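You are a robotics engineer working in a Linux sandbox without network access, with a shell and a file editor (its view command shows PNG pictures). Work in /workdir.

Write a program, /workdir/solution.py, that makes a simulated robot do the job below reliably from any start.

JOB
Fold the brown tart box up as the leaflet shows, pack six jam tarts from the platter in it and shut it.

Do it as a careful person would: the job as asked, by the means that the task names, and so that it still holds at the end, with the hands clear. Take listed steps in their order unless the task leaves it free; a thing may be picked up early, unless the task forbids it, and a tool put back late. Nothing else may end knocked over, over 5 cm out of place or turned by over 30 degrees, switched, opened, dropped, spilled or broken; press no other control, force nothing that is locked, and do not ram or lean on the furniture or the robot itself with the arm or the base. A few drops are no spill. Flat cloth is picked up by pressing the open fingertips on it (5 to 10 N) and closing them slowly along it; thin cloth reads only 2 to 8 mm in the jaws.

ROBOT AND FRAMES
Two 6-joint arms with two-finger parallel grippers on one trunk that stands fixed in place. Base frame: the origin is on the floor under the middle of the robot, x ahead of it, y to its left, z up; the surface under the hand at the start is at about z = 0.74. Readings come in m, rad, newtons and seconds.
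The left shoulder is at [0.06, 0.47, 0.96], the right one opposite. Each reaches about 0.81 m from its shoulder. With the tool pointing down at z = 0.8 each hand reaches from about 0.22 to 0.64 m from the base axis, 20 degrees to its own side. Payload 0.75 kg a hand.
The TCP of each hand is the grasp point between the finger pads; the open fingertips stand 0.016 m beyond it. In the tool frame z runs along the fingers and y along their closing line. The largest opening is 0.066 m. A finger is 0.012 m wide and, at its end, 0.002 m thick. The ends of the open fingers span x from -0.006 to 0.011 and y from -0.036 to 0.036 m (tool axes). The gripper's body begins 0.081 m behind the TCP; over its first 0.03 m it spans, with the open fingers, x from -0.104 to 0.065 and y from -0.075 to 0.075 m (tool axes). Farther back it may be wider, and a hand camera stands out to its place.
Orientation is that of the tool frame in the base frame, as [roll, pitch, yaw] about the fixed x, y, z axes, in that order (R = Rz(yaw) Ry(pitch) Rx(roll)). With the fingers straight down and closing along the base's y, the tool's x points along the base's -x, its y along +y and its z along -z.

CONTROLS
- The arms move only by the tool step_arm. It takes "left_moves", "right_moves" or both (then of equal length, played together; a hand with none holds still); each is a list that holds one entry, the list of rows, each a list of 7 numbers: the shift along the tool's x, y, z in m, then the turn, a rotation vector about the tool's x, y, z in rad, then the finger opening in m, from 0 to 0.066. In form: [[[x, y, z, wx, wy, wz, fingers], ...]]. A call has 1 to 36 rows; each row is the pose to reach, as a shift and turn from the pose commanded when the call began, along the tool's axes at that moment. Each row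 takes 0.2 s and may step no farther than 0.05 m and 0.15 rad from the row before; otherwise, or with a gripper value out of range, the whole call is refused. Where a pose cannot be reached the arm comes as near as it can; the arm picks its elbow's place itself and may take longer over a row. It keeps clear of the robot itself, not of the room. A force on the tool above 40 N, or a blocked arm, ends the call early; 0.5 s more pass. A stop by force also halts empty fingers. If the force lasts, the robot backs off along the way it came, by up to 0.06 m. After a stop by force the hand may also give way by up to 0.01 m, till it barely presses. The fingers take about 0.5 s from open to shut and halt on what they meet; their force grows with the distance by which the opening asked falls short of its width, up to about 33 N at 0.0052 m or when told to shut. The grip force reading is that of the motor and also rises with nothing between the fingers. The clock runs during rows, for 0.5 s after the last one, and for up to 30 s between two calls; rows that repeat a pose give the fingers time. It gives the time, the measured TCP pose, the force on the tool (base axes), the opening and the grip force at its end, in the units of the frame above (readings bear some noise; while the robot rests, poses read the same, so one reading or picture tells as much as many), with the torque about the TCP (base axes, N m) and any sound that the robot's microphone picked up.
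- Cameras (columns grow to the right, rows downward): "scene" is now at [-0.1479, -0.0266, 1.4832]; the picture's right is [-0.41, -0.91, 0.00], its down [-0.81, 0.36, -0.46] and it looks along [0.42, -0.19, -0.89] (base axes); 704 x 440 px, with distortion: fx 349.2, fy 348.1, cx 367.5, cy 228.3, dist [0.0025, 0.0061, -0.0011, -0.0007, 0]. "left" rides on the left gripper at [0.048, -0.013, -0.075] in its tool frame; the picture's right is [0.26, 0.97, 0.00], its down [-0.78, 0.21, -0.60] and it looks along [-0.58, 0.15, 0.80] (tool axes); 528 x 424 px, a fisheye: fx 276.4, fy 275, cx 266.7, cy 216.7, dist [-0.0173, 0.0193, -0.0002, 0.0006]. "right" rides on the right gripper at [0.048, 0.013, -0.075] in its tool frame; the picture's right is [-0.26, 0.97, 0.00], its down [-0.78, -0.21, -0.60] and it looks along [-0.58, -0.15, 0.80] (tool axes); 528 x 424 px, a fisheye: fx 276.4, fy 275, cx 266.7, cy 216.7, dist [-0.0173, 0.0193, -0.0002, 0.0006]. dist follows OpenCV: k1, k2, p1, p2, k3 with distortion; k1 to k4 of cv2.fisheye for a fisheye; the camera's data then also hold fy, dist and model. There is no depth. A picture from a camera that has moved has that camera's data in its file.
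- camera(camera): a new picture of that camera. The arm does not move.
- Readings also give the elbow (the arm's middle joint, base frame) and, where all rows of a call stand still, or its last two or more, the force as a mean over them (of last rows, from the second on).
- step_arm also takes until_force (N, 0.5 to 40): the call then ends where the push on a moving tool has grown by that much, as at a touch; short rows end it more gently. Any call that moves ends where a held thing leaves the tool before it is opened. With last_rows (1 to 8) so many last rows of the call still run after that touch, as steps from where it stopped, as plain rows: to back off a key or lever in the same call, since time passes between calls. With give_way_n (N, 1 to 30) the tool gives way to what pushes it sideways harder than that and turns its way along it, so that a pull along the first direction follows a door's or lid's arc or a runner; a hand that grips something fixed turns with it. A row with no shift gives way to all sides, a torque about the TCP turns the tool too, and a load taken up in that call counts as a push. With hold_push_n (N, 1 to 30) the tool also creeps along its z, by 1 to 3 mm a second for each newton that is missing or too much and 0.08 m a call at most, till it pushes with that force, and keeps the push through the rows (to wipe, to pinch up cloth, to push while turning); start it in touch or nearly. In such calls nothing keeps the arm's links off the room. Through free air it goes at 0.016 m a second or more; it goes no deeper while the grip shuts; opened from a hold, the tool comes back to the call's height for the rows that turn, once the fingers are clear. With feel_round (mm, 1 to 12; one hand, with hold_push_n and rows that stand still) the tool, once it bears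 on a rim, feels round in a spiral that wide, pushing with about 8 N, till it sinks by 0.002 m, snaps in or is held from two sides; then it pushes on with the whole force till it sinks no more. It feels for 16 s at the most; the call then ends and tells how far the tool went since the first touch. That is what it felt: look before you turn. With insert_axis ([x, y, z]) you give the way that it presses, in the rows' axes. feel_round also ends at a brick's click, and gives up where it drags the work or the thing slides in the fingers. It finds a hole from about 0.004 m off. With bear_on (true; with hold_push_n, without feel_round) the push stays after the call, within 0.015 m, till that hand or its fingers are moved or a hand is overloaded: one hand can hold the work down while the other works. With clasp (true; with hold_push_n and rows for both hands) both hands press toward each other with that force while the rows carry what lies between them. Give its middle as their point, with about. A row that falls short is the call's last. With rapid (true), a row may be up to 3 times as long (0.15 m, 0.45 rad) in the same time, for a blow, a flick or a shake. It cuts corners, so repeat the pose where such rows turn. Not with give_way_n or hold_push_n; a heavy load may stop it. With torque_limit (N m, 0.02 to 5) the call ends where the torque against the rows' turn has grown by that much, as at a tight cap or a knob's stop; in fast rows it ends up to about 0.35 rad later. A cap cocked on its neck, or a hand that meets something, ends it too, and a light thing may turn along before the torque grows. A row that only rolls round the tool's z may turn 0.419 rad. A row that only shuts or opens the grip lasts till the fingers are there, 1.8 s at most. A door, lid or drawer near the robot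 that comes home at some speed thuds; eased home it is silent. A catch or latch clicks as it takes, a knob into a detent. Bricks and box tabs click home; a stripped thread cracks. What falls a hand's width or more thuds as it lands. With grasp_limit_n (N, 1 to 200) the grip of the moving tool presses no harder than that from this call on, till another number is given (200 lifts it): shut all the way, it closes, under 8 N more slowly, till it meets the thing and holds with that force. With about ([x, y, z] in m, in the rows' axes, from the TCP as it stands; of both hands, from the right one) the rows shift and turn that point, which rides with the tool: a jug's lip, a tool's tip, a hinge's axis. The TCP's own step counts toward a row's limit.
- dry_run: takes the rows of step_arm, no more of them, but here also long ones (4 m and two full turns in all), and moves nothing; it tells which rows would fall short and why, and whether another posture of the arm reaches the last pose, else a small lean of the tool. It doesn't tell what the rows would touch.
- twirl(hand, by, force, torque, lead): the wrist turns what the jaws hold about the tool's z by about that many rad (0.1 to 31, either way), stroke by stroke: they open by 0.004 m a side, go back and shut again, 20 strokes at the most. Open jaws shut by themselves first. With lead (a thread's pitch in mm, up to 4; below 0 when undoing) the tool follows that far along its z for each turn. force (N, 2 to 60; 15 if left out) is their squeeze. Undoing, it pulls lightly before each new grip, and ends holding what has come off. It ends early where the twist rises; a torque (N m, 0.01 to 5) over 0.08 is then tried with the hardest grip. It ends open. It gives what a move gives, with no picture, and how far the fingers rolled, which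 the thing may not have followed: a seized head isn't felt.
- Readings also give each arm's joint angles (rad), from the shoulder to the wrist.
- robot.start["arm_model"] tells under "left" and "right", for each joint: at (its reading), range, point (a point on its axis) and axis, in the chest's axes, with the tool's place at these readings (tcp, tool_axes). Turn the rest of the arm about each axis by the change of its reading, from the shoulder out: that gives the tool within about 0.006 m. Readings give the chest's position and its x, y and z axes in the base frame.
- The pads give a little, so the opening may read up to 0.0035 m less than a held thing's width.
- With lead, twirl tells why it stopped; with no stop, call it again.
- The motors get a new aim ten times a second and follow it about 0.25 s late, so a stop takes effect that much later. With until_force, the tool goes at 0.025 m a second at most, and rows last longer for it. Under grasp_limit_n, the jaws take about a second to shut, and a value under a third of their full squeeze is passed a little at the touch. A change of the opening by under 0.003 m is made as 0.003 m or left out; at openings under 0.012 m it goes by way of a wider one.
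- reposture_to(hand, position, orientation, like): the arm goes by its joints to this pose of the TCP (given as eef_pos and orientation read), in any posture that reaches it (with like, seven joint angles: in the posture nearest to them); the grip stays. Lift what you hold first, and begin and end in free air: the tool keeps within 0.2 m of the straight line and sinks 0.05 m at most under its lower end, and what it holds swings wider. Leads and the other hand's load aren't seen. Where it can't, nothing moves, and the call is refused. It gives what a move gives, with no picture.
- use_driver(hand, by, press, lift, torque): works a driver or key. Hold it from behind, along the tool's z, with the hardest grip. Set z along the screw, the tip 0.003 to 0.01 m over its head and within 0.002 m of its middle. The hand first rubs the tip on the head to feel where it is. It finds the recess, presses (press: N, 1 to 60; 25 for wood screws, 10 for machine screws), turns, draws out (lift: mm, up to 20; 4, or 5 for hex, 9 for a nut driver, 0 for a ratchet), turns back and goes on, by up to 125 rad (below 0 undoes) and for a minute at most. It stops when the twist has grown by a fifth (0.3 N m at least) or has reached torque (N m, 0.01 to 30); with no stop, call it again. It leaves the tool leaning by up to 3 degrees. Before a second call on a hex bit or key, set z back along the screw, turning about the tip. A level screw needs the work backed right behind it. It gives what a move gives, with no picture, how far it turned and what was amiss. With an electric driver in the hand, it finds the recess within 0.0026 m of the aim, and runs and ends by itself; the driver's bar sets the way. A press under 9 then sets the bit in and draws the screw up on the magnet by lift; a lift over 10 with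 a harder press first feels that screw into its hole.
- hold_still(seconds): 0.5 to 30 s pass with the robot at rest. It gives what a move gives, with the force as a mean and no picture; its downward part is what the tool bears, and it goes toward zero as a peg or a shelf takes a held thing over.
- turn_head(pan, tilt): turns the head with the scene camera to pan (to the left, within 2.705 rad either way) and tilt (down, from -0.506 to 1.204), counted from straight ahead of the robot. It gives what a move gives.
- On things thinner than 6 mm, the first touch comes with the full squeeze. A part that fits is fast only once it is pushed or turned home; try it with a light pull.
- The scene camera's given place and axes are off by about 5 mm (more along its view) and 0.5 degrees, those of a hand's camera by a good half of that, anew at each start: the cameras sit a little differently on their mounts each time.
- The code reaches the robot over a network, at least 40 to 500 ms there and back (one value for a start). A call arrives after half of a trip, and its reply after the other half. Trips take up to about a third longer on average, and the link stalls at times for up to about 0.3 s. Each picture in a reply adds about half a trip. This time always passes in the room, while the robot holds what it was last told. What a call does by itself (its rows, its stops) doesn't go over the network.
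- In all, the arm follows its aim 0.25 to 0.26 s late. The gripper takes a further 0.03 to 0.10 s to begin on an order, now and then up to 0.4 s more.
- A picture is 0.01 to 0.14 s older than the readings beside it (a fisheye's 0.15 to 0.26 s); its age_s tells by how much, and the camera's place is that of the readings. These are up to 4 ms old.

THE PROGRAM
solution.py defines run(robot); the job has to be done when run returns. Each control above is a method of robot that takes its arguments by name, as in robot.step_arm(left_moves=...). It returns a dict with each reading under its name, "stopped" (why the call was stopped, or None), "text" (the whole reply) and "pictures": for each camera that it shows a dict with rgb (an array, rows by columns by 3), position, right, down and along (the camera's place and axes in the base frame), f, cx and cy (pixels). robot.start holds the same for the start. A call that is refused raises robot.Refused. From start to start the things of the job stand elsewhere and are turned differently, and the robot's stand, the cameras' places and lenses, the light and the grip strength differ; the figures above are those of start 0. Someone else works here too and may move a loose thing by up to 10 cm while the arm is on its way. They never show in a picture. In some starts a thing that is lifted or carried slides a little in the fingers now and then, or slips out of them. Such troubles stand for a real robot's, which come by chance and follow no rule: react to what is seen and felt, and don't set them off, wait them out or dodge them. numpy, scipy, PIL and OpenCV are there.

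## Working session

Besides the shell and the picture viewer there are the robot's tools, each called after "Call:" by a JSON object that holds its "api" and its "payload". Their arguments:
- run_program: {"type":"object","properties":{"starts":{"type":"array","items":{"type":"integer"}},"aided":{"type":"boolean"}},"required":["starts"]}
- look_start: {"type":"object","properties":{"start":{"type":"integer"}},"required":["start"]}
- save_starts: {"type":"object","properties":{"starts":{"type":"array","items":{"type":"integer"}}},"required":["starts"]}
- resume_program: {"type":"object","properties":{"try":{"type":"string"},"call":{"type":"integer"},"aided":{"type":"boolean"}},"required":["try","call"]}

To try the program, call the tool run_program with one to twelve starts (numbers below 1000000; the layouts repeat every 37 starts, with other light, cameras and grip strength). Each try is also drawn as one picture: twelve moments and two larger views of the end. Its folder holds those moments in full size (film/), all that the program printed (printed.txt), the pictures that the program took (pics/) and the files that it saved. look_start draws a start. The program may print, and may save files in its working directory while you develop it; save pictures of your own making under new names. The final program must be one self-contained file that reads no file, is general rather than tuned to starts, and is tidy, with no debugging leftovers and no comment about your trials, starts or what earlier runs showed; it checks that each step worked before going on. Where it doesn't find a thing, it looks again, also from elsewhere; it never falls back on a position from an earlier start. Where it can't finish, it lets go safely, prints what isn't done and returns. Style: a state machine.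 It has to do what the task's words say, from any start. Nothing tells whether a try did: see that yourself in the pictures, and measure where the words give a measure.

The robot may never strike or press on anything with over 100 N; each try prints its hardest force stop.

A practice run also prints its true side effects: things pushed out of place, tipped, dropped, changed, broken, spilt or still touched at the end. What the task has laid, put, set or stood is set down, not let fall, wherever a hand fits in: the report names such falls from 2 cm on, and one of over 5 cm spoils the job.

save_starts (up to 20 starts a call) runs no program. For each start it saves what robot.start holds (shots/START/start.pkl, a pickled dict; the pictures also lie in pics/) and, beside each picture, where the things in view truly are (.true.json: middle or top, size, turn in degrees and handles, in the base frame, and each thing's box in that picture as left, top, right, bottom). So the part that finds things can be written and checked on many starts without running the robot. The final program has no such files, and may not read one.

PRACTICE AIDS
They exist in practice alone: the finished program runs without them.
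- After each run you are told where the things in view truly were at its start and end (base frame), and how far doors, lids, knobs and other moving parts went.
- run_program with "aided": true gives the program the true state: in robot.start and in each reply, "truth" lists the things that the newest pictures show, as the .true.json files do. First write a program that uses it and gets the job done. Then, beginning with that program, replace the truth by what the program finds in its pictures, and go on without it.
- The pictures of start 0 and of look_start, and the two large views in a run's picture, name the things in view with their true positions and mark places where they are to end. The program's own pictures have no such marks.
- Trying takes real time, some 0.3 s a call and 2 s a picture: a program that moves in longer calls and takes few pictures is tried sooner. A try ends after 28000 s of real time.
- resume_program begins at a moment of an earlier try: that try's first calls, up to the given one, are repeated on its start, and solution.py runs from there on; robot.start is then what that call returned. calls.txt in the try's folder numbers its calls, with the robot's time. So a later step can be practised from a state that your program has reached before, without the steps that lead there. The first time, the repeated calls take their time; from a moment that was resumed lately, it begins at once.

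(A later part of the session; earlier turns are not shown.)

```bash
cd /workdir/dev; cat p1_geometry.py p2_box.py
```

```text
import itertools

import cv2
import numpy as np
from scipy.ndimage import map_coordinates
from scipy.spatial.transform import Rotation

# ---------------------------------------------------------------- geometry

MM = 0.001
DEG = np.pi / 180
EX, EY, EZ = np.eye(3)
TABLE_Z = 0.74


def unit(v):
    v = np.asarray(v, float)
    return v / (np.linalg.norm(v, axis=-1, keepdims=True) + 1e-12)


def cross(a, b):
    a, b = np.asarray(a), np.asarray(b)
    return a[..., [1, 2, 0]] * b[..., [2, 0, 1]] - a[..., [2, 0, 1]] * b[..., [1, 2, 0]]


def rot(vector):
    return cv2.Rodrigues(np.asarray(vector, float))[0]


def rotvec(matrix):
    return Rotation.from_matrix(matrix).as_rotvec()


def rot_y(a):
    c, s = np.cos(a), np.sin(a)
    return np.array([[c, 0, s], [0, 1.0, 0], [-s, 0, c]])


def rot_z(a):
    c, s = np.cos(a), np.sin(a)
    return np.array([[c, -s, 0], [s, c, 0], [0, 0, 1.0]])


def wrap(angle, period=2 * np.pi):
    return (angle + period / 2) % period - period / 2


def tool_axes(along, closing):
    """Tool orientation with the fingers along one vector, closing along another."""
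    z = unit(along)
    y = unit(closing - z * (z @ closing))
    return np.column_stack([cross(y, z), y, z])


DOWN = tool_axes(-EZ, EY)

# ---------------------------------------------------------------- arm kinematics

HANDS = ("left", "right")
SIDE = {"left": 1.0, "right": -1.0}
OTHER = {"left": "right", "right": "left"}
JOINT_MIN = np.array([-3.05, -1.81, 0.30, -3.05, -1.83, -3.05])
JOINT_MAX = np.array([3.05, 1.22, 3.10, 3.05, 2.19, 3.05])
UPPER_ARM = np.array([0.0595, 0.0, 0.3])
FOREARM = 0.3
WRIST_TO_TCP = 0.1998


def shoulder(hand):
    return np.array([0.06, 0.47 * SIDE[hand], 0.96])


def chain(hand, q):
    """TCP position and axes, then a point on each joint's axis and that axis."""
    k, top = -SIDE[hand], shoulder(hand)
    r0 = rot_z(k * q[0])
    r2 = r0 @ rot_y(q[1] + q[2])
    elbow = top + r0 @ rot_y(q[1]) @ UPPER_ARM
    wrist = elbow + r2[:, 2] * FOREARM
    r3 = r2 @ rot_z(k * q[3])
    r5 = r3 @ rot_y(q[4]) @ rot_z(k * q[5])
    points = np.array([top, top, elbow, wrist, wrist, wrist])
    axes = np.array([k * EZ, r0[:, 1], r0[:, 1], k * r2[:, 2], r3[:, 1], k * r5[:, 2]])
    return wrist + r5[:, 2] * WRIST_TO_TCP, r5, points, axes


def forward(hand, q):
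    return chain(hand, q)[:2]


def inverse(hand, position, axes, like=None):
    """Joint angles for a pose, with the wrist posture nearest to `like`."""
    k = -SIDE[hand]
    w = position - axes[:, 2] * WRIST_TO_TCP - shoulder(hand)
    a, crank = np.linalg.norm(UPPER_ARM), np.arctan2(UPPER_ARM[0], UPPER_ARM[2])
    bend = np.arccos(np.clip((w @ w - a * a - FOREARM ** 2) / (2 * a * FOREARM), -1, 1))
    yaw = np.arctan2(w[1], w[0])
    q1 = (np.arctan2(np.hypot(w[0], w[1]), w[2]) - crank
          - np.arctan2(FOREARM * np.sin(bend), a + FOREARM * np.cos(bend)))
    q2 = bend + crank
    m = (rot_z(yaw) @ rot_y(q1 + q2)).T @ axes
    options = [np.array([k * yaw, q1, q2, k * np.arctan2(s * m[1, 2], s * m[0, 2]),
                         s * np.arccos(np.clip(m[2, 2], -1, 1)),
                         k * np.arctan2(s * m[2, 1], -s * m[2, 0])]) for s in (1, -1)]
    if like is None:
        return min(options, key=lambda q: abs(q[3]))
    return min((like + wrap(q - like) for q in options), key=lambda q: abs(q - like).sum())


def joint_margin(q):
    return min((q - JOINT_MIN).min(), (JOINT_MAX - q).min())


def gravity_torque(hand, q):
    """Rough torque of the links' weight about each joint."""
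    _, axes, points, joint_axes = chain(hand, q)
    masses = ((0.8, (points[1] + points[2]) / 2, 2), (0.9, 0.4 * points[2] + 0.6 * points[3], 3),
              (0.9, points[3] + 0.09 * axes[:, 2], 6))
    torque = np.zeros(6)
    for mass, centre, joints in masses:
        torque[:joints] += (cross(centre - points, -9.8 * mass * EZ) * joint_axes).sum(1)[:joints]
    return torque

# ---------------------------------------------------------------- the box
# Box frame: origin in the middle of the floor panel, halfway through the card;
# y points to the front wall, z up.  "Far" is the +x side, "near" the -x side.

HALF_CARD = 1.5 * MM
SIDE_X, EAR_Y, FRONT_Y, TOP_Y, INNER_Y = 96.5, 98.2, 101.7, 144.7, 151.5
BACK_Y, LID_Y, FLAP_Y, WING_X = -101.6, -145.0, -338.5, 91.8


class Panel:
    """A stiff piece of the blank.  The outline is in mm, as it lies flat."""

    def __init__(self, parent, pivot, axis, outline, creases):
        self.parent = parent
        self.pivot = np.array([*pivot, 0.0]) * MM
        self.axis = np.array([*axis, 0.0])
        self.outline = np.array(outline, float) * MM
        self.creases = creases          # sides of the outline that are not cut edges


def make_panels():
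    def both(half):
        return half + [(-x, y) for x, y in reversed(half)]

    panels = {
        "floor": Panel(None, (0, 0), (1, 0), both([(SIDE_X, FRONT_Y), (SIDE_X, BACK_Y)]), (0, 1, 2, 3)),
        "front": Panel("floor", (0, FRONT_Y), (1, 0), both([(98.5, TOP_Y), (98.5, FRONT_Y)]), (1, 3)),
        "top": Panel("front", (0, TOP_Y), (1, 0), both([(94, INNER_Y), (94, TOP_Y)]), (1, 3)),
        "inner": Panel("top", (0, INNER_Y), (1, 0), both(
            [(37, 192.8), (39, 195.8), (67, 195.8), (69, 192.8), (91.3, 192.8), (94, INNER_Y)]), (5,)),
        "back": Panel("floor", (0, BACK_Y), (-1, 0), both([(SIDE_X, BACK_Y), (SIDE_X, LID_Y)]), (1, 3)),
        "lid": Panel("back", (0, LID_Y), (-1, 0), both([(WING_X, LID_Y), (WING_X, FLAP_Y)]), (0, 1, 2, 3)),
        "flap": Panel("lid", (0, FLAP_Y), (-1, 0), both([(87.6, FLAP_Y), (75.6, -373.8)]), (3,)),
    }
    for name, s in (("far", 1), ("near", -1)):
        def half(parent, pivot, axis, outline, creases):
            return Panel(parent, (s * pivot[0], pivot[1]), axis, [(s * x, y) for x, y in outline], creases)

        side = name + " side"
        panels[side] = half("floor", (SIDE_X, 0), (0, -s), [
            (SIDE_X, EAR_Y), (140, EAR_Y), (140, -EAR_Y), (SIDE_X, -EAR_Y)], (0, 2, 3))
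        panels[name + " front ear"] = half(side, (119, EAR_Y), (1, 0), [
            (100, EAR_Y), (100, 154.3), (128, 154.3), (138.1, 134.3), (138.1, EAR_Y)], (4,))
        panels[name + " back ear"] = half(side, (119, -EAR_Y), (-1, 0), [
            (100, -EAR_Y), (100, -149.6), (128, -149.6), (138.1, -129.4), (138.1, -EAR_Y)], (4,))
        panels[name + " wing"] = half("lid", (WING_X, -240), (0, -s), [
            (WING_X, -151), (102.4, -154.5), (111.9, -162.9), (127.3, -189), (127.3, -318.7),
            (WING_X, -333)], (5,))
    return panels


PANELS = make_panels()
NAMES = list(PANELS)
FOLDS = NAMES[1:]
SLOTS = [np.array([(s * 35, 92.8), (s * 71.5, 92.8), (s * 71.5, 97.2), (s * 35, 97.2)]) * MM for s in (1, -1)]


def panel_poses(origin, axes, angles):
    """For each panel the (R, t) that takes its flat coordinates to the base frame."""
    poses = {"floor": (axes, origin)}
    for name in FOLDS:
        panel = PANELS[name]
        r, t = poses[panel.parent]
        turn = rot(panel.axis * angles.get(name, 0.0))
        poses[name] = (r @ turn, t + r @ (panel.pivot - turn @ panel.pivot))
    return poses


def inside(outline, points, margin=0.0):
    """Which 2-D points lie within the convex hull of an outline, by at least a margin."""
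    hull = cv2.convexHull(outline.astype(np.float32))[:, 0].astype(float)
    along = unit(np.roll(hull, -1, 0) - hull)
    inward = along[:, ::-1] * [-1, 1]
    return (points @ inward.T - (hull * inward).sum(1) > margin).all(1)


def sample_cut_edges():
    """Points along all cut edges: panel, edge number, flat position and outward normal."""
    rings = [(name, p.outline, p.creases, 1) for name, p in PANELS.items()]
    rings += [("floor", slot, (), -1) for slot in SLOTS]
    rows, edge = [], 0
    for name, outline, creases, sense in rings:
        following = np.roll(outline, -1, 0)
        sense *= np.sign((outline[:, 0] * following[:, 1] - outline[:, 1] * following[:, 0]).sum())
        for i, (a, b) in enumerate(zip(outline, following)):
            length = np.linalg.norm(b - a)
            if i in creases or length < 4.2 * MM:
                continue
            normal = sense * unit(b - a)[::-1] * [1, -1]
            count = max(1, int(length / (4 * MM)))
            rows += [(NAMES.index(name), edge, *(a + (b - a) * (k + 0.5) / count), 0, *normal, 0)
                     for k in range(count)]
            edge += 1
    rows = np.array(rows)
    return rows[:, 0].astype(int), rows[:, 1].astype(int), rows[:, 2:5], rows[:, 5:8]


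EDGE_PANEL, EDGE_NUMBER, EDGE_POINT, EDGE_NORMAL = sample_cut_edges()


def first_hit(poses, eye, directions):
    """For rays from the eye: the distance to the nearest panel's face, and that panel."""
    best, which = np.full(len(directions), np.inf), np.full(len(directions), -1)
    for i, name in enumerate(NAMES):
        r, t = poses[name]
        start, d = (eye - t) @ r, directions @ r
        with np.errstate(divide="ignore", invalid="ignore"):
            reach = (np.sign(start[2]) * HALF_CARD - start[2]) / d[:, 2]
            spot = start[:2] + d[:, :2] * reach[:, None]
            hit = (reach > 0) & (reach < best) & inside(PANELS[name].outline, spot)
            if name == "floor":
                hit &= ~inside(SLOTS[0], spot) & ~inside(SLOTS[1], spot)
        best[hit], which[hit] = reach[hit], i
    return best, which
```

```bash
cd /workdir/dev; cat p3_vision.py
```

```text
# ---------------------------------------------------------------- pictures

class Picture:
    """One picture with its lens, and the maps that edges are looked for in."""

    def __init__(self, camera, data, joints=None, tool=None):
        self.camera, self.joints = camera, joints
        self.rgb = np.asarray(data["rgb"])
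        self.focal = np.array([data["f"], data["fy"]])
        self.centre = np.array([data["cx"], data["cy"]])
        self.dist = np.asarray(data["dist"], float)
        self.fisheye = data["model"] == "fisheye"
        self.eye = np.asarray(data["position"], float)
        u, _, vt = np.linalg.svd(np.column_stack([data["right"], data["down"], data["along"]]))
        self.axes = u @ vt
        if tool is None:
            self.mount = (self.eye, self.axes)
        else:
            self.mount = (tool[1].T @ (self.eye - tool[0]), tool[1].T @ self.axes)
        smooth = cv2.GaussianBlur(self.rgb.astype(np.float32), (0, 0), 0.7) + 6
        self.light = np.log(smooth[..., :2].mean(2))
        self.warmth = np.log(smooth[..., 0] / smooth[..., 1])
        dark = (smooth.max(2) < 0.42 * np.percentile(smooth.max(2), 85)).astype(np.uint8)
        dark = cv2.morphologyEx(dark, cv2.MORPH_OPEN, np.ones((5, 5), np.uint8))
        self.clear = 1.0 - cv2.dilate(dark, np.ones((5, 5), np.uint8))

    def project(self, points):
        c = (np.asarray(points, float) - self.eye) @ self.axes
        d = self.dist
        if self.fisheye:
            r = np.hypot(c[..., 0], c[..., 1]) + 1e-12
            angle = np.minimum(np.arctan2(r, c[..., 2]), 1.6)
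            a2 = angle ** 2
            xy = c[..., :2] * (angle * (1 + a2 * (d[0] + a2 * (d[1] + a2 * (d[2] + a2 * d[3])))) / r)[..., None]
        else:
            x, y = np.moveaxis(c[..., :2] / np.maximum(c[..., 2:], 1e-3), -1, 0)
            r2 = x * x + y * y
            k = 1 + r2 * (d[0] + r2 * (d[1] + r2 * d[4]))
            xy = np.stack([x * k + 2 * d[2] * x * y + d[3] * (r2 + 2 * x * x),
                           y * k + d[2] * (r2 + 2 * y * y) + 2 * d[3] * x * y], -1)
        return xy * self.focal + self.centre

    def rays(self, pixels):
        matrix = np.array([[self.focal[0], 0, self.centre[0]], [0, self.focal[1], self.centre[1]], [0, 0, 1]])
        undistort = cv2.fisheye.undistortPoints if self.fisheye else cv2.undistortPoints
        flat = undistort(np.asarray(pixels, float).reshape(-1, 1, 2), matrix, self.dist).reshape(-1, 2)
        return unit(np.c_[flat, np.ones(len(flat))] @ self.axes.T)

    def plan_view(self, layer, xs, ys, z):
        """A map of the picture as seen from straight above; rows follow xs, columns ys."""
        grid = np.stack([*np.meshgrid(xs, ys, indexing="ij"), np.full((len(xs), len(ys)), z)], -1)
        pixels = self.project(grid).astype(np.float32)
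        return cv2.remap(layer, pixels[..., 0], pixels[..., 1], cv2.INTER_LINEAR)


def read_map(layer, pixels):
    return map_coordinates(layer, [pixels[..., 1], pixels[..., 0]], order=1, cval=0.0)


def find_flat_blank(picture):
    """Place and turn of the flat blank, by matching its outline; and how well it matches."""
    step = 4 * MM
    xs, ys = np.arange(-0.1, 1.1, step), np.arange(-1.1, 0.8, step)
    seen = picture.plan_view(picture.clear.astype(np.float32), xs, ys, TABLE_Z) > 0.99
    warmth = picture.plan_view(picture.warmth, xs, ys, TABLE_Z)
    light = picture.plan_view(picture.light, xs, ys, TABLE_Z)
    bench = seen & ((xs > 0.25) & (xs < 0.65))[:, None] & (abs(ys + 0.15) < 0.55)
    table_warmth = np.percentile(warmth[bench], 25)
    table = seen & (warmth < table_warmth + 0.12)
    card = seen & (abs(warmth - table_warmth - 0.32) < 0.17) & (light > np.median(light[table & bench]) - 0.25)
    evidence = (card.astype(np.float32) - table)
    best, size = (-np.inf, None, None), 104
    for yaw in np.arange(-180, 180, 3) * DEG:
        shape = np.zeros((2 * size + 1, 2 * size + 1), np.uint8)
        for panel in PANELS.values():
            corners = (panel.outline @ rot_z(yaw)[:2, :2].T / step + size)[:, ::-1]
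            cv2.fillPoly(shape, [np.round(corners * 8).astype(np.int32)], 1, shift=3)
        pattern = 2.0 * shape - cv2.dilate(shape, np.ones((11, 11), np.uint8))
        score = cv2.filter2D(evidence, -1, (pattern / abs(pattern).sum()).astype(np.float32),
                             borderType=cv2.BORDER_CONSTANT)
        i, j = np.unravel_index(score.argmax(), score.shape)
        if score[i, j] > best[0]:
            best = (float(score[i, j]), np.array([xs[i], ys[j]]), yaw)
    return best


# ---------------------------------------------------------------- the estimate

SCENE = slice(0, 6)
OFFSETS = {"left": slice(6, 12), "right": slice(20, 26)}
FLEX = {"left": slice(12, 14), "right": slice(26, 28)}
MOUNT = {"left": slice(14, 20), "right": slice(28, 34)}
BOX = slice(34, 40)
ANGLE = {name: 40 + i for i, name in enumerate(FOLDS)}
STATES = 40 + len(FOLDS)
# The outline of a finger's end as the hand's camera sees it: tool x and z, in the plane of its pad.
FINGER_BESIDE_CAMERA = np.array([(19.2, -11.5), (9.3, 16.2), (-1.0, 16.3), (-2.4, 2.8)]) * MM
FINGER_ACROSS = np.array([(14.6, -1.3), (9.3, 16.2), (-1.0, 16.3), (-3.7, 4.1)]) * MM


class Estimate:
    """A Kalman filter over the cameras' and joints' errors, the box's pose and its folds."""

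    def __init__(self):
        self.x = np.zeros(STATES)
        spread = np.full(STATES, 1e-4)
        spread[SCENE] = [6 * MM] * 3 + [0.6 * DEG] * 3
        for hand in HANDS:
            spread[OFFSETS[hand]] = np.array([1.5, 1, 1, 4, 2, 2]) * DEG
            spread[FLEX[hand]] = 0.05 * DEG
            self.x[FLEX[hand]] = np.array([0.01, -0.12]) * DEG
            spread[MOUNT[hand]] = [2.5 * MM] * 3 + [0.3 * DEG] * 3
        self.cov = np.diag(spread ** 2)
        self.x[BOX][2] = TABLE_Z + HALF_CARD

    # -- the arms and cameras

    def joint_error(self, hand, q):
        error = self.x[OFFSETS[hand]].copy()
        error[1:3] += self.x[FLEX[hand]] * gravity_torque(hand, q)[1:3]
        return error

    def true_joints(self, hand, reading):
        return reading + self.joint_error(hand, reading)

    def reading_for(self, hand, q):
        return q - self.joint_error(hand, q - self.x[OFFSETS[hand]])

    def place_camera(self, picture, jitter=np.zeros(6)):
        """Sets the picture's true pose; returns how its shift and turn follow the states."""
        follow = np.zeros((6, STATES))
        eye, axes = picture.mount
        if picture.camera == "scene":
            eye, axes = eye + self.x[SCENE][:3], rot(self.x[SCENE][3:]) @ axes
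            follow[:, SCENE] = np.eye(6)
        else:
            hand = picture.camera
            tcp, tool, points, joint_axes = chain(hand, self.true_joints(hand, picture.joints))
            mount = self.x[MOUNT[hand]]
            eye, axes = tcp + tool @ (eye + mount[:3]), tool @ rot(mount[3:]) @ axes
            jacobian = np.r_[cross(joint_axes, eye - points).T, joint_axes.T]
            follow[:, OFFSETS[hand]] = jacobian
            follow[:, FLEX[hand]] = (jacobian * gravity_torque(hand, picture.joints))[:, 1:3]
            follow[:, MOUNT[hand]] = np.kron(np.eye(2), tool)
        picture.eye, picture.axes = eye + jitter[:3], rot(jitter[3:]) @ axes
        return follow

    def fit_fingers(self, picture, width):
        """Learns how a hand's camera sits from where it sees the fingertips."""
        hand, mount = picture.camera, MOUNT[picture.camera]
        found = 0
        for side, outline in ((-SIDE[hand], FINGER_BESIDE_CAMERA), (SIDE[hand], FINGER_ACROSS)):
            corners = np.insert(outline, 1, side * width / 2, axis=1)

            def seen(error):
                picture.eye, picture.axes = picture.mount[0] + error[:3], rot(error[3:]) @ picture.mount[1]
                return picture.project(corners)

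            pixels = seen(self.x[mount])
            along = np.linspace(0.1, 0.9, 9)[:, None]
            points = np.concatenate([a + (b - a) * along for a, b in zip(pixels, pixels[1:])])
            normals = np.repeat(unit(np.diff(pixels, axis=0))[:, ::-1] * [1, -1], len(along), axis=0)
            normals *= np.sign(((points - (pixels[0] + pixels[3]) / 2) * normals).sum(1))[:, None]
            shift, score = np.zeros(2), 0
            for reach, step, layer, most in ((28, 1, picture.light, 0.7), (1.5, 0.15, np.exp(picture.light), 255)):
                grid = shift + np.array(list(itertools.product(np.arange(-reach, reach + step / 2, step), repeat=2)))
                spots = points + grid[:, None]
                scores = np.clip(read_map(layer, spots + step ** 0.2 * 1.4 * normals)
                                 - read_map(layer, spots - step ** 0.2 * 1.4 * normals), 0, most).mean(1)
                shift, score = grid[scores.argmax()], score or scores.max()
            if score < 0.55:
                continue
            jacobian = np.zeros((2, STATES))
            jacobian[:, mount] = np.column_stack([(seen(self.x[mount] + 1e-5 * e) - pixels)[1:3].mean(0) / 1e-5
                                                  for e in np.eye(6)])
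            gain = self.cov @ jacobian.T @ np.linalg.inv(jacobian @ self.cov @ jacobian.T + 0.7 ** 2 * np.eye(2))
            self.x += gain @ shift
            self.cov -= gain @ jacobian @ self.cov
            found += 1
        self.place_camera(picture)
        return found

    # -- the box

    @property
    def origin(self):
        return self.x[BOX][:3].copy()

    @property
    def yaw(self):
        return self.x[BOX][5]

    @property
    def axes(self):
        return rot([*self.x[BOX][3:5], 0]) @ rot_z(self.yaw)

    def angle(self, fold):
        return self.x[ANGLE[fold]]

    def poses(self, **angles):
        return panel_poses(self.origin, self.axes, {name: self.angle(name) for name in FOLDS})

    def forget(self, index, value, spread):
        self.x[index] = value
        self.cov[index, :] = self.cov[:, index] = 0
        self.cov[index, index] = spread ** 2

    def put_box(self, xy, yaw, spread, turn_spread):
        for k, value, s in ((0, xy[0], spread), (1, xy[1], spread), (5, yaw, turn_spread)):
            self.forget(BOX.start + k, value, s)

    def loosen_box(self, shift, turn):
        for k, s in ((0, shift), (1, shift), (5, turn)):
            self.cov[BOX.start + k, BOX.start + k] += s * s

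    # -- fitting the model to a picture

    def visible_edges(self, picture):
        """The model's cut-edge points that the picture should show."""
        poses = self.poses()
        turn = np.array([poses[name][0] for name in NAMES])[EDGE_PANEL]
        shift = np.array([poses[name][1] for name in NAMES])[EDGE_PANEL]
        points = np.einsum("nij,nj->ni", turn, EDGE_POINT) + shift
        outward = np.einsum("nij,nj->ni", turn, EDGE_NORMAL)
        face = turn[:, :, 2] * np.sign(((picture.eye - points) * turn[:, :, 2]).sum(1))[:, None]
        points = points + face * HALF_CARD
        distance = np.linalg.norm(points - picture.eye, axis=1)
        pixels = picture.project(points)
        normal = unit(picture.project(points + cross(outward, face) * MM) - pixels)[:, ::-1] * [1, -1]
        scale = ((picture.project(points + outward * MM) - pixels) * normal).sum(1)
        normal *= np.sign(scale)[:, None]
        rim = ((picture.project(points - 2 * face * HALF_CARD) - pixels) * normal).sum(1)
        seen = (read_map(picture.clear, pixels) > 0.99) & (abs(scale) > 0.15 * picture.focal[0] * MM / distance)
        seen &= first_hit(poses, picture.eye, unit(points - picture.eye))[0] > distance - 2 * MM
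        index = np.flatnonzero(seen)
        beyond = picture.rays(pixels[index] + normal[index] * (np.maximum(rim[index], 0) + 3)[:, None]) \
            if len(index) else np.zeros((0, 3))
        behind = first_hit(poses, picture.eye, beyond)[1]
        return dict(index=index, points=points[index], pixels=pixels[index], normal=normal[index],
                    rim=rim[index], behind=behind, distance=distance[index])

    def edge_jacobian(self, picture, edges, follow):
        """How far each edge point moves along its normal, in pixels, per state and per jitter."""
        points, poses = edges["points"], self.poses()
        base = picture.project(points)
        slope = np.stack([((picture.project(points + 1e-5 * e) - base) * edges["normal"]).sum(1) / 1e-5
                          for e in np.eye(3)], 1)
        by_camera = -np.c_[slope, cross(points - picture.eye, slope)]
        jacobian = by_camera @ follow
        jacobian[:, BOX] = np.c_[slope, cross(points - self.origin, slope)]
        for i, name in enumerate(NAMES):
            rows = EDGE_PANEL[edges["index"]] == i
            while name != "floor":
                (r, t), panel = poses[name], PANELS[name]
                jacobian[rows, ANGLE[name]] = cross(points[rows] - t - r @ panel.pivot, slope[rows]) @ r @ panel.axis
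                name = panel.parent
        return np.c_[jacobian, by_camera]

    @staticmethod
    def edge_strength(picture, edges, offsets):
        """How much the picture looks like each edge point, at offsets along its normal."""
        normal = edges["normal"][:, None]
        pixels = edges["pixels"][:, None] + normal * offsets[..., None]

        def drop(layer, before, after):
            return read_map(layer, pixels - before * normal) - read_map(layer, pixels + after * normal)

        rim = np.clip(edges["rim"], 0, 12)[:, None, None]
        cooler = drop(picture.warmth, 1.2, 1.2 + rim)
        darker = drop(picture.light, 1.0, 1.0)
        over_table = np.where(edges["rim"][:, None] > 1.2, np.minimum(cooler, 0.8 * darker), cooler) / 0.2
        over_card = np.where(edges["rim"][:, None] > 0.8, darker, abs(darker)) / 0.3
        strength = np.where(edges["behind"][:, None] < 0, over_table, over_card)
        clear = np.minimum(read_map(picture.clear, pixels - 2 * normal), read_map(picture.clear, pixels + 2 * normal))
        return np.maximum(strength, 0) * (clear > 0.99)

    def fit(self, picture, least=0.5, rounds=8):
        """Updates the estimate from a picture that shows at least that share of the model's edges."""
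        jitter_spread = np.array([0.5 * MM] * 3 + [0.15 * DEG] * 3) * (0.3 if picture.camera == "scene" else 1)
        prior_x = np.r_[self.x, np.zeros(6)]
        prior = np.zeros((STATES + 6, STATES + 6))
        prior[:STATES, :STATES], prior[STATES:, STATES:] = self.cov, np.diag(jitter_spread ** 2)
        prior_information = np.linalg.inv(prior)
        x, cov, share = prior_x.copy(), prior, 0.0
        for k in range(rounds):
            follow = self.place_camera(picture, x[STATES:])
            edges = self.visible_edges(picture)
            if len(edges["index"]) < 12:
                break
            jacobian = self.edge_jacobian(picture, edges, follow)
            expected = np.sqrt(((jacobian @ prior) * jacobian).sum(1))
            window = np.clip(np.minimum(2.5 * expected, 60) * 0.55 ** k, 2.5, None)
            offsets = np.linspace(-1, 1, int(np.clip(4 * window.max(), 21, 161)))[None] * window[:, None]
            strength = self.edge_strength(picture, edges, offsets)
            best = (np.minimum(strength, 0.8) + 0.2 * strength - 0.3 * (offsets / window[:, None]) ** 2).argmax(1)
            rows = np.arange(len(best))
            found = (strength[rows, best] > 0.3) & (best > 0) & (best < offsets.shape[1] - 1)
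            miss = offsets[rows, best]
            numbers = EDGE_NUMBER[edges["index"]]
            noise = np.hypot(0.3, 0.3 * MM * picture.focal[0] / edges["distance"])
            weight = found / noise ** 2 / np.maximum(1, np.bincount(numbers, found)[numbers] / 4)
            step = np.zeros(len(x))
            for _ in range(4):
                robust = weight / (1 + ((miss - jacobian @ step) / (0.35 * window)) ** 2) ** 2
                information = prior_information + jacobian.T @ (jacobian * robust[:, None])
                step = np.linalg.solve(information, jacobian.T @ (robust * miss) + prior_information @ (prior_x - x))
            x, cov = x + step, np.linalg.inv(information)
            self.x = x[:STATES].copy()
            picture.matched = found & (abs(miss - jacobian @ step) < 1.5)
            picture.edges, share = edges, picture.matched.mean()
        if share < least:
            x, cov = prior_x, prior
        self.x = x[:STATES].copy()
        self.cov = (cov[:STATES, :STATES] + cov[:STATES, :STATES].T) / 2
        self.place_camera(picture, x[STATES:])
        return share
```

```bash
cd /workdir/dev; cat p4_motion.py lib.py dbg.py ex.py; cat ../solution.py
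```

```text
# ---------------------------------------------------------------- moving the arms

OPEN = 0.066
TIP = 0.016                                 # the fingertips beyond the TCP
SAG = np.array([0, 0.145, 0.13, 0.65, 0.5, 0]) * DEG            # per N m of weight
GIVE = np.array([0.6, 0.145, 0.13, 0.65, 0.5, 2.5]) * DEG       # per N m of load
PLAY = np.array([0.3, 0.22, 0.28, 0.13, 0.12, 0.28]) * DEG      # half the dead band of friction
PLAY_BY_LOAD = np.array([0, 0.065, 0.05, 0, 0, 0]) * DEG
MOST_ROWS = 36


class Trouble(Exception):
    """A step didn't work."""


class Arm:
    """What is known of one arm: readings, the pose it aims at, and the command that gets it there."""

    def __init__(self, hand, estimate, reply):
        self.hand, self.estimate = hand, estimate
        self.read(reply)
        self.grip = OPEN
        self.push = np.zeros(3)         # the force that the fingertips are to press with
        self.slack = np.zeros(6)        # where the joints stand in their dead bands
        self.bias = np.zeros(6)         # what the model of sag and friction misses here
        self.aim = self.joints.copy()
        self.command = self.joints - SAG * gravity_torque(hand, self.joints)

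    def read(self, reply):
        hand = self.hand
        self.tool_reading = (np.array(reply[hand + "_eef_pos"]),
                             Rotation.from_euler("xyz", reply[hand + "_orientation"]).as_matrix())
        rough = np.delete(reply[hand + "_joint angles"], 2)
        fine = inverse(hand, *self.tool_reading, rough)
        self.joints = fine if abs(fine - rough).max() < 0.005 else rough
        self.force = np.array(reply.get(hand + "_mean force", reply[hand + "_ft_force"]))
        self.width = reply[hand + "_grip_width"]
        self.squeeze = reply[hand + "_gripper_force"]

    @property
    def true_joints(self):
        return self.estimate.true_joints(self.hand, self.joints)

    @property
    def pose(self):
        """Where the TCP truly is."""
        return forward(self.hand, self.true_joints)

    @property
    def aimed_joints(self):
        return self.estimate.true_joints(self.hand, self.aim)

    @property
    def aimed_pose(self):
        return forward(self.hand, self.aimed_joints)

    def restart(self):
        """After a stop the robot takes the place it has got to as its command."""
        self.aim, self.slack = self.joints.copy(), np.zeros(6)
        self.command = self.joints - SAG * gravity_torque(self.hand, self.joints) + self.bias

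    def commands(self, path):
        """Commands, with sag and friction made up for, for a list of (true joints, opening)."""
        result = []
        for q, grip in path:
            aim = self.estimate.reading_for(self.hand, q)
            load = gravity_torque(self.hand, aim)
            band = PLAY + PLAY_BY_LOAD * abs(load)
            if self.push.any():
                self.slack *= 0.7
            else:
                self.slack = np.clip(self.slack + 8 * (aim - self.aim), -band, band)
            self.bias *= np.exp(-abs(aim - self.aim).max() / 0.8)
            self.aim, self.grip = aim, self.grip if grip is None else float(np.clip(grip, 0, OPEN))
            tcp, tool, points, joint_axes = chain(self.hand, q)
            effort = cross(joint_axes, tcp + TIP * tool[:, 2] - points) @ self.push
            result.append((aim - SAG * load + GIVE * effort + self.slack + self.bias, self.grip))
        return result

    def correct(self):
        """Learns from how far the joints are off their aims; only for an arm that touches nothing."""
        error = self.aim - self.joints
        band = PLAY + PLAY_BY_LOAD * abs(gravity_torque(self.hand, self.aim))
        off = abs(error) > np.array([0.05, 0.05, 0.07, 0.15, 0.12, 0.25]) * DEG
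        onward = self.slack * np.sign(error) > 0.8 * band
        self.bias = np.clip(self.bias + off * error * np.where(onward, 1.0, 0.5), -1.5 * DEG, 1.5 * DEG)
        self.slack = np.where(off, np.sign(error) * band, self.slack)

    def rows(self, commands):
        position, axes = forward(self.hand, self.command)
        result = []
        for q, grip in commands:
            p, r = forward(self.hand, q)
            result.append([*map(float, axes.T @ (p - position)), *map(float, rotvec(axes.T @ r)), grip])
        self.command = commands[-1][0]
        return [result]

    def line(self, position, axes=None, grip=None, step=0.03, turn=0.1, start=None):
        """A straight path to a pose, as true joints."""
        q = self.aimed_joints if start is None else start
        p0, r0 = forward(self.hand, q)
        spin = np.zeros(3) if axes is None else rotvec(r0.T @ axes)
        count = max(1, int(np.ceil(max(np.linalg.norm(position - p0) / step, np.linalg.norm(spin) / turn))))
        return self.through([(p0 + (position - p0) * k / count, r0 @ rot(spin * k / count), grip)
                             for k in range(1, count + 1)], q)

    def through(self, poses, start=None):
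        """A path through (position, axes, opening), as true joints."""
        q, path = self.aimed_joints if start is None else start, []
        for position, axes, grip in poses:
            q = inverse(self.hand, position, axes, q)
            if joint_margin(q) < 0:
                raise Trouble(f"the {self.hand} hand can't reach {np.round(position, 3)}")
            path.append((q, grip))
        return path

    def swing(self, goal, grip=None, start=None):
        """A path that is straight in the joints."""
        q = self.aimed_joints if start is None else start
        poses = [forward(self.hand, q + (goal - q) * t) for t in np.linspace(0, 1, 21)]
        pace = max(max(np.linalg.norm(b[0] - a[0]) / 0.036, np.linalg.norm(rotvec(a[1].T @ b[1])) / 0.115)
                   for a, b in zip(poses, poses[1:]))
        count = max(1, int(np.ceil(max(20 * pace, abs(goal - q).max() / 0.15))))
        return [(q + (goal - q) * k / count, grip) for k in range(1, count + 1)]


class Rig:
    """The robot: both arms, the cameras and the estimate that they feed."""

    def __init__(self, robot):
        self.robot = robot
        self.estimate = Estimate()
        self.arms = {hand: Arm(hand, self.estimate, robot.start) for hand in HANDS}
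        self.heard = ""

    def take(self, reply):
        for arm in self.arms.values():
            arm.read(reply)
        self.reply = reply
        self.heard += reply["text"]
        return reply

    def play(self, paths, rest=0, **options):
        """Plays paths of one or both hands together.  Returns why the robot stopped, if it did."""
        length = max(len(path) for path in paths.values()) + rest
        paths = {hand: path + path[-1:] * (length - len(path)) for hand, path in paths.items()}
        first = 0
        while first < length:
            count = self.rows_that_fit(paths, first, length)
            moves = {hand + "_moves": self.arms[hand].rows(self.arms[hand].commands(path[first:first + count]))
                     for hand, path in paths.items()}
            reply = self.take(self.robot.step_arm(**moves, **options))
            if reply["stopped"] or "out of reach" in reply["text"]:
                for hand in paths:
                    self.arms[hand].restart()
                return reply["stopped"] or "out of reach"
            first += count
        return None

    @staticmethod
    def rows_that_fit(paths, first, length):
        count = min(MOST_ROWS, length - first)
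        for hand, path in paths.items():
            start = forward(hand, path[first][0])[1]
            for k in range(count):
                if np.linalg.norm(rotvec(start.T @ forward(hand, path[first + k][0])[1])) > 2.5:
                    count = k
                    break
        return count

    def settle(self, hand, within=0.8 * MM, tries=4):
        """Brings a free hand to its aim."""
        arm = self.arms[hand]
        for _ in range(tries):
            if np.linalg.norm(arm.pose[0] - arm.aimed_pose[0]) < within:
                return
            arm.correct()
            if self.play({hand: [(arm.aimed_joints, None)]}, rest=1):
                return

    def reposture(self, hand, q):
        """Goes to a posture by the joints, which also makes the command known exactly."""
        arm = self.arms[hand]
        arm.bias[:] = 0
        command = arm.commands([(q, None)])[0][0]
        position, axes = forward(hand, command)
        self.take(self.robot.reposture_to(
            hand=hand, position=position.tolist(), like=np.insert(command, 2, 0).tolist(),
            orientation=Rotation.from_matrix(axes).as_euler("xyz").tolist()))
        arm.command = command

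    def picture(self, camera):
        data = self.robot.camera(camera=camera)["pictures"][camera]
        if camera == "scene":
            picture = Picture(camera, data)
        else:
            self.take(self.robot.hold_still(seconds=0.5))
            arm = self.arms[camera]
            picture = Picture(camera, data, arm.joints, arm.tool_reading)
        self.estimate.place_camera(picture)
        return picture

import glob,pickle,json,sys,os
for _f in sorted(glob.glob('/workdir/dev/p[0-9]*_*.py')): exec(compile(open(_f).read(),_f,'exec'))
np.set_printoptions(precision=2,suppress=True,linewidth=200)
def rpy(o): return Rotation.from_euler('xyz',o).as_matrix()
def overlay(pic,s=2):
    im=cv2.resize(pic.rgb,None,fx=s,fy=s,interpolation=cv2.INTER_CUBIC)
    if hasattr(pic,'edges'):
        for u,m in zip(pic.edges['pixels'],pic.matched): cv2.circle(im,tuple(int(round(a)) for a in (u+.5)*s-.5),1,(0,0,255) if m else (255,0,0),-1)
    return im
def grid(ims,cols,out='/tmp/m.png'):
    h=max(i.shape[0] for i in ims);w=max(i.shape[1] for i in ims);W=np.zeros((h*((len(ims)+cols-1)//cols),w*cols,3),np.uint8)
    for k,i in enumerate(ims): W[h*(k//cols):h*(k//cols)+i.shape[0],w*(k%cols):w*(k%cols)+i.shape[1]]=i
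    cv2.imwrite(out,W[...,::-1])
from lib import *
import time
class Spy:
    """Wraps the robot: counts calls, keeps truth."""
    def __init__(s,robot,n=0): s._r=robot;s.n=n;s.start=robot.start;s.Refused=robot.Refused;s.truth={};s.note(robot.start)
    def note(s,r):
        for t in r.get('truth') or []: s.truth[t['name'].replace('brown tart box ','')]=t
        s.fresh=[t['name'].replace('brown tart box ','') for t in r.get('truth') or []]
    def __getattr__(s,k):
        f=getattr(s._r,k)
        def g(**a):
            r=f(**a);s.n+=1;s.note(r)
            ex=[l for l in r['text'].split('\n') if any(w in l for w in('sound','click','thud','stopped','reach','heard'))]
            if ex: print('   !',s.n,k,ex)
            return r
        return g
TN={'left side':'far side','right side':'near side','left front ear':'far front ear','right front ear':'near front ear','left back ear':'far back ear','right back ear':'near back ear','front wall':'front','wall top':'top','inner wall':'inner','back wall':'back','lid':'lid','lid flap':'flap','left lid wing':'far wing','right lid wing':'near wing'}
def truth(spy):
    s=' '.join(f"{TN[k]}={spy.truth[k]['now']:.1f}" for k in spy.fresh if k in TN)
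    if 'brown tart box' in spy.fresh: b=spy.truth['brown tart box'];s+=f" box={b['centre']} {wrap(b['yaw']-180,360)} tilt {b['tilt']}"
    return s
def save(rig,tag=''):
    spy=rig.robot;rig.robot=None
    pickle.dump(rig,open(f'state_{spy.n}.pkl','wb'));rig.robot=spy
    print(f'== saved {tag} at call {spy.n}')
def restore(robot,run,n):
    rig=pickle.load(open(f'/workdir/runs/{run}/state_{n}.pkl','rb'));rig.robot=Spy(robot,n);return rig
def keep(rig,pic,tag):
    cv2.imwrite(f'o{rig.robot.n:03d}_{tag}.png',overlay(pic)[...,::-1])
from dbg import *
def cam_pose(hand,eye,target,up):
    """tool pose that puts the camera at eye with target at picture's upper middle"""
    s=-SIDE[hand];v=unit([-0.2,-0.15*s,0.9]);d=unit(target-eye)
    A=tool_axes(v,EY);B=tool_axes(d,up);R=B@A.T
    return eye-R@np.array([.048,.013*s,-.075]),R
def calibrate(rig):
    e=rig.estimate
    rig.reposture('left',inverse('left',np.array([.33,.40,1.05]),DOWN))
    rig.reposture('right',inverse('right',np.array([.45,-.55,1.08]),DOWN))
    p=rig.picture('scene');sc,xy,yaw=find_flat_blank(p);e.put_box(xy,yaw,.012,.04);print(sc,e.fit(p))
    h='right';a=rig.arms[h]
    for eye,tg,tw in(((0,-.1,.3),(0,-.08,0),0),((-.1,.08,.2),(0,.06,0),.6),((.08,-.0,.17),(0,.04,0),-.6),((-.05,-.25,.2),(0,-.2,0),1.3),((0.0,-.1,.2),(0,.0,0),-1.2)):
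        P,R=cam_pose(h,e.origin+e.axes@eye,e.origin+e.axes@tg,rot_z(tw)@EY)
        q=inverse(h,P,R,a.aimed_joints)
        rig.play({h:a.swing(q)});p=rig.picture(h);nf=e.fit_fingers(p,a.width);sh=e.fit(p)
        print(nf,round(sh,2),len(p.matched),e.x[OFFSETS[h]]/DEG,e.x[MOUNT[h]][:3]/MM,e.origin/MM,round(e.yaw/DEG,2),(a.pose[0]-a.aimed_pose[0])/MM)
    print(truth(rig.robot))

def B(e,x,y,z):
    """box frame in mm, z above the table"""
    return e.origin+e.axes@np.array([x,y,z-1.5])*MM
def inB(e,p): return e.axes.T@(p-e.origin)/MM+[0,0,1.5]
def tip(arm,s,pose=None):
    p,R=pose or arm.pose
    return p+R@[.00415,s*arm.width/2,.0162]
def at_tip(point,R,s,w):
    return point-R@[.00415,s*w/2,.0162]
def state(rig,h,tag=''):
    a=rig.arms[h];e=rig.estimate
    print(rig.robot.n,tag,'tip+',inB(e,tip(a,1)),'tip-',inB(e,tip(a,-1)),'w %.1f'%(a.width/MM),'sq',a.squeeze,'F',e.axes.T@a.force,'err',e.axes.T@(a.pose[0]-a.aimed_pose[0])/MM)
def look(rig,cam='scene'):
    p=rig.picture(cam);print('   ',rig.robot.n,truth(rig.robot));return p
def relocate(rig,h,sp=(.01,.05)):
    e=rig.estimate;e.loosen_box(*sp);p=rig.picture(h);sh=e.fit(p);keep(rig,p,'loc');print('   fit',rig.robot.n,round(sh,2),len(p.matched),e.origin/MM,round(e.yaw/DEG,1),truth(rig.robot));return p
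def calibrate_left(rig):
    e=rig.estimate;h='left';a=rig.arms[h]
    for eye,tg,tw in(((0,.28,.22),(0,.08,0),0),((-.06,.22,.16),(0,.1,0),.7),((.06,.3,.14),(0,.12,0),-.7),((0,.32,.12),(0,.14,0),1.5)):
        P,R=cam_pose(h,e.origin+e.axes@eye,e.origin+e.axes@tg,rot_z(tw)@EY)
        q=inverse(h,P,R,a.aimed_joints)
        rig.play({h:a.swing(q)});p=rig.picture(h);nf=e.fit_fingers(p,a.width);sh=e.fit(p)
        print(nf,round(sh,2),len(p.matched),e.x[OFFSETS[h]]/DEG,e.x[MOUNT[h]][:3]/MM,e.origin/MM,round(e.yaw/DEG,2))
import sys;sys.path.insert(0,'/workdir/dev')
from ex import *
def run(robot):
    rig=restore(robot,'016_start2',20)
    e=rig.estimate;h='right';a=rig.arms[h]
    for name,tn,inner,out,Lf,N in (('wing',['left lid wing'],(84,-250),EX,35.5,12),('flap',['lid flap'],(0,-330),-EY,35.3,12),('inner',['wall top','inner wall'],(0,136),EY,48,12)):
        ax=cross(out,EZ)
        def R_(roll): return rot(e.axes@ax*roll*DEG)@tool_axes(-EZ,s*e.axes@out)
        def P(roll,w,g=None,z=3.5):
            R=R_(roll);return at_tip(B(e,*inner,z),R,-s,w*MM),R,(w if g is None else g)*MM
        def brief(tag):
            rig.robot.camera(camera=h);ti,to=inB(e,tip(a,-s)),inB(e,tip(a,s));an=[rig.robot.truth.get(t,{'now':-9})['now'] for t in tn]
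            print(tag,'dz %.2f'%(to[2]-ti[2]+3),'edge %.2f'%(Lf*np.sin(sum(an)*DEG)),'ang',an,'w %.1f'%(a.width/MM),'sq',a.squeeze,'F',e.axes.T@a.force);return sum(an)
        best=None
        for s in (1,-1):
            m=min(joint_margin(inverse(h,*P(r,50)[:2])) for r in (0,10,20))
            if best is None or m>best[0]: best=(m,s)
        s=best[1];d=Lf+8;r0=-2.5/d/DEG
        rig.play({h:a.swing(inverse(h,*P(r0,d+5,z=70)[:2]),(d+5)*MM)});relocate(rig,h,(.003,.01))
        rig.play({h:a.line(*P(r0,d+5,z=7))},rest=1);rig.settle(h)
        rig.play({h:a.line(*P(r0,d+5,z=4))});a.push=-36*EZ
        rig.play({h:a.line(*P(r0,d+5))},rest=1)
        rig.play({h:a.through([P(r0,d,0)]*6)},grasp_limit_n=5);brief(name+' touch')
        rig.play({h:a.through([P(r0+.5,d,0)]*2)},grasp_limit_n=N);brief(name+' grip')
        for r in (0,2,4,6,8,10,12,15,18,21,25,30,35):
            rig.play({h:a.through([P(r,d,0)])});an=brief(r)
            if an<1: break
        w=a.width/MM;a.push=np.zeros(3)
        rig.play({h:a.through([P(r,w,w+8,z=6)]*2)+a.line(*P(r,d,66,z=70),step=.02)});brief('free')
        save(rig)
```

```bash
cd /workdir; ls runs/025_start2 | head -30; tail -32 runs/025_start2/printed.txt | cut -c1-190; tail -45 runs/026_start2/printed.txt | cut -c1-150
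```

```text
calls.txt
film
film.png
o023_loc.png
pics
printed.txt
solution.py
state_60.pkl
   fit 23 1.0 144 [ 370.38 -244.61  741.52] 1.8 far front ear=0.0 front=-0.0 top=0.0 far side=0.0 inner=0.0 near front ear=0.0 far back ear=0.0 near side=0.0 box=[0.364, -0.248, 0.741] 2.0 t
above dz 0.48 edge 0.00 ang 0.0 w 66.0 sq 0.0 Fz -2.8 [114.14  90.63   7.38]
down dz 0.38 edge 0.00 ang 0.0 w 65.8 sq 0.0 Fz 19.3 [113.54  89.53   4.21]
grip dz 0.58 edge 0.39 ang 0.4 w 63.8 sq 6.9 Fz 16.1 [113.55  89.66   4.32]
0 dz 2.32 edge 2.15 ang 2.2 w 63.8 sq 6.7 Fz 17.7 [113.56  89.43   4.37]
3 dz 5.44 edge 5.46 ang 5.6 w 63.7 sq 6.4 Fz 18.0 [113.62  89.83   4.37]
6 dz 9.00 edge 9.05 ang 9.3 w 63.4 sq 6.1 Fz 18.2 [113.36  89.72   4.31]
9 dz 12.22 edge 12.22 ang 12.6 w 63.4 sq 5.4 Fz 19.2 [113.3   89.56   4.37]
12 dz 15.48 edge 15.53 ang 16.1 w 63.2 sq 5.4 Fz 19.9 [113.69  89.92   4.56]
15 dz 18.74 edge 18.88 ang 19.7 w 63.1 sq 4.2 Fz 18.7 [113.53  89.87   4.3 ]
20 dz 23.75 edge 23.93 ang 25.3 w 62.5 sq 2.4 Fz 19.6 [113.24  89.86   4.57]
25 dz 28.63 edge 28.76 ang 30.9 w 61.9 sq 5.3 Fz 22.5 [113.18  89.94   4.65]
30 dz 32.88 edge 33.15 ang 36.3 w 61.4 sq 3.5 Fz 22.0 [113.16  90.25   4.7 ]
35 dz 36.40 edge 36.81 ang 41.1 w 58.8 sq 4.0 Fz 17.4 [113.37  92.34   5.04]
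40 dz 38.56 edge 39.04 ang 44.2 w 55.9 sq 2.6 Fz 16.5 [113.75  95.83   5.12]
45 dz 40.47 edge 41.09 ang 47.2 w 53.6 sq 4.3 Fz 13.1 [113.23  98.78   5.42]
free dz 48.15 edge 20.25 ang 21.2 w 63.7 sq 0.0 Fz 16.8 [113.2  98.4   5.1]
== saved  at call 60
   fit 23 0.9 240 [ 373.39 -250.89  741.52] 2.5 far wing=0.0 lid=0.0 far back ear=0.0 flap=0.0 back=-0.0 near wing=0.0 far side=0.0 box=[0.364, -0.248
wing touch dz 0.52 edge 0.25 ang [0.4] w 43.2 sq 6.4 F [ 2.68 -0.52 19.6 ]
wing grip dz 0.92 edge 0.62 ang [1.0] w 42.9 sq 12.6 F [ 3.54 -1.56 18.8 ]
0 dz 2.93 edge 2.85 ang [4.6] w 42.8 sq 12.2 F [ 3.89 -0.37 18.5 ]
2 dz 4.34 edge 4.26 ang [6.9] w 42.6 sq 12.3 F [ 2.87 -0.73 19.9 ]
4 dz 5.75 edge 5.49 ang [8.9] w 42.6 sq 11.7 F [ 2.62 -1.82 20.1 ]
6 dz 5.34 edge 0.25 ang [0.4] w 28.3 sq 4.2 F [-8.3   0.16 29.  ]
free dz 10.13 edge 0.25 ang [0.4] w 66.0 sq 0.0 F [ 0.43  0.78 -2.7 ]
== saved  at call 44
   fit 47 1.0 59 [ 375.28 -245.82  741.52] 1.7 flap=0.1 lid=0.0 far wing=0.4 near wing=0.0 back=-0.0 far back ear=0.0 near back ear=-0.0 far side=0.0 
flap touch dz 0.55 edge 0.06 ang [0.1] w 41.1 sq 3.8 F [ 0.72  0.78 23.1 ]
flap grip dz 0.94 edge 0.49 ang [0.8] w 41.0 sq 10.1 F [ 0.97 -1.13 21.  ]
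0 dz 2.74 edge 2.40 ang [3.9] w 40.8 sq 9.9 F [ 1.87 -1.06 20.9 ]
2 dz 4.18 edge 3.93 ang [6.4] w 40.7 sq 10.1 F [ 2.09 -0.26 19.4 ]
4 dz 5.65 edge 5.34 ang [8.7] w 40.6 sq 9.8 F [ 1.87 -0.96 19.8 ]
6 dz 7.19 edge 6.98 ang [11.4] w 40.4 sq 9.5 F [ 2.3  -0.17 19.9 ]
8 dz 8.39 edge 7.46 ang [12.2] w 40.4 sq 9.8 F [ 1.32  0.66 21.4 ]
10 dz 7.21 edge 0.06 ang [0.1] w 25.4 sq 0.9 F [ 1.44  4.66 20.  ]
free dz 14.46 edge 0.06 ang [0.1] w 65.7 sq 0.0 F [-0.07  0.9  -2.5 ]
== saved  at call 72
   fit 75 0.99 152 [ 369.   -236.71  741.51] 2.4 inner=0.0 top=0.0 front=0.0 far front ear=0.0 near front ear=0.0 far side=0.0 near side=0.0 box=[0.36
inner touch dz 0.40 edge 0.42 ang [0.5, 0.0] w 53.6 sq 4.7 F [ 2.02  2.82 21.4 ]
inner grip dz 0.88 edge 0.92 ang [0.9, 0.2] w 53.4 sq 9.3 F [ 2.76  3.89 20.5 ]
0 dz 2.77 edge 3.18 ang [2.1, 1.7] w 53.3 sq 9.8 F [ 2.17  1.71 20.6 ]
2 dz 4.82 edge 5.27 ang [3.4, 2.9] w 53.3 sq 10.1 F [ 3.25  3.67 21.3 ]
4 dz 6.63 edge 7.26 ang [4.6, 4.1] w 53.2 sq 9.9 F [ 2.84  3.39 20.5 ]
6 dz 8.57 edge 9.32 ang [5.9, 5.3] w 53.0 sq 9.6 F [ 2.47  4.   20.6 ]
8 dz 10.34 edge 11.21 ang [7.1, 6.4] w 52.9 sq 10.3 F [ 2.18  2.01 22.4 ]
10 dz 11.95 edge 13.07 ang [8.3, 7.5] w 52.6 sq 9.2 F [ 2.14  0.91 24.2 ]
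12 dz 13.69 edge 14.83 ang [9.4, 8.6] w 52.6 sq 9.5 F [ 1.86  1.32 22.6 ]
15 dz 16.24 edge 17.59 ang [11.2, 10.3] w 52.3 sq 9.7 F [ 1.03  0.66 23.4 ]
18 dz 18.93 edge 20.51 ang [13.0, 12.3] w 52.0 sq 9.7 F [ 2.93  3.18 20.7 ]
21 dz 21.37 edge 22.76 ang [14.5, 13.8] w 51.7 sq 10.0 F [ 1.64  0.93 21.9 ]
25 dz 14.96 edge 0.17 ang [0.4, -0.2] w 29.3 sq 0.1 F [-0.86 -3.87 19.1 ]
free dz 31.03 edge 0.17 ang [0.4, -0.2] w 66.0 sq 0.0 F [-0.39  0.22 -2.6 ]
== saved  at call 108
```

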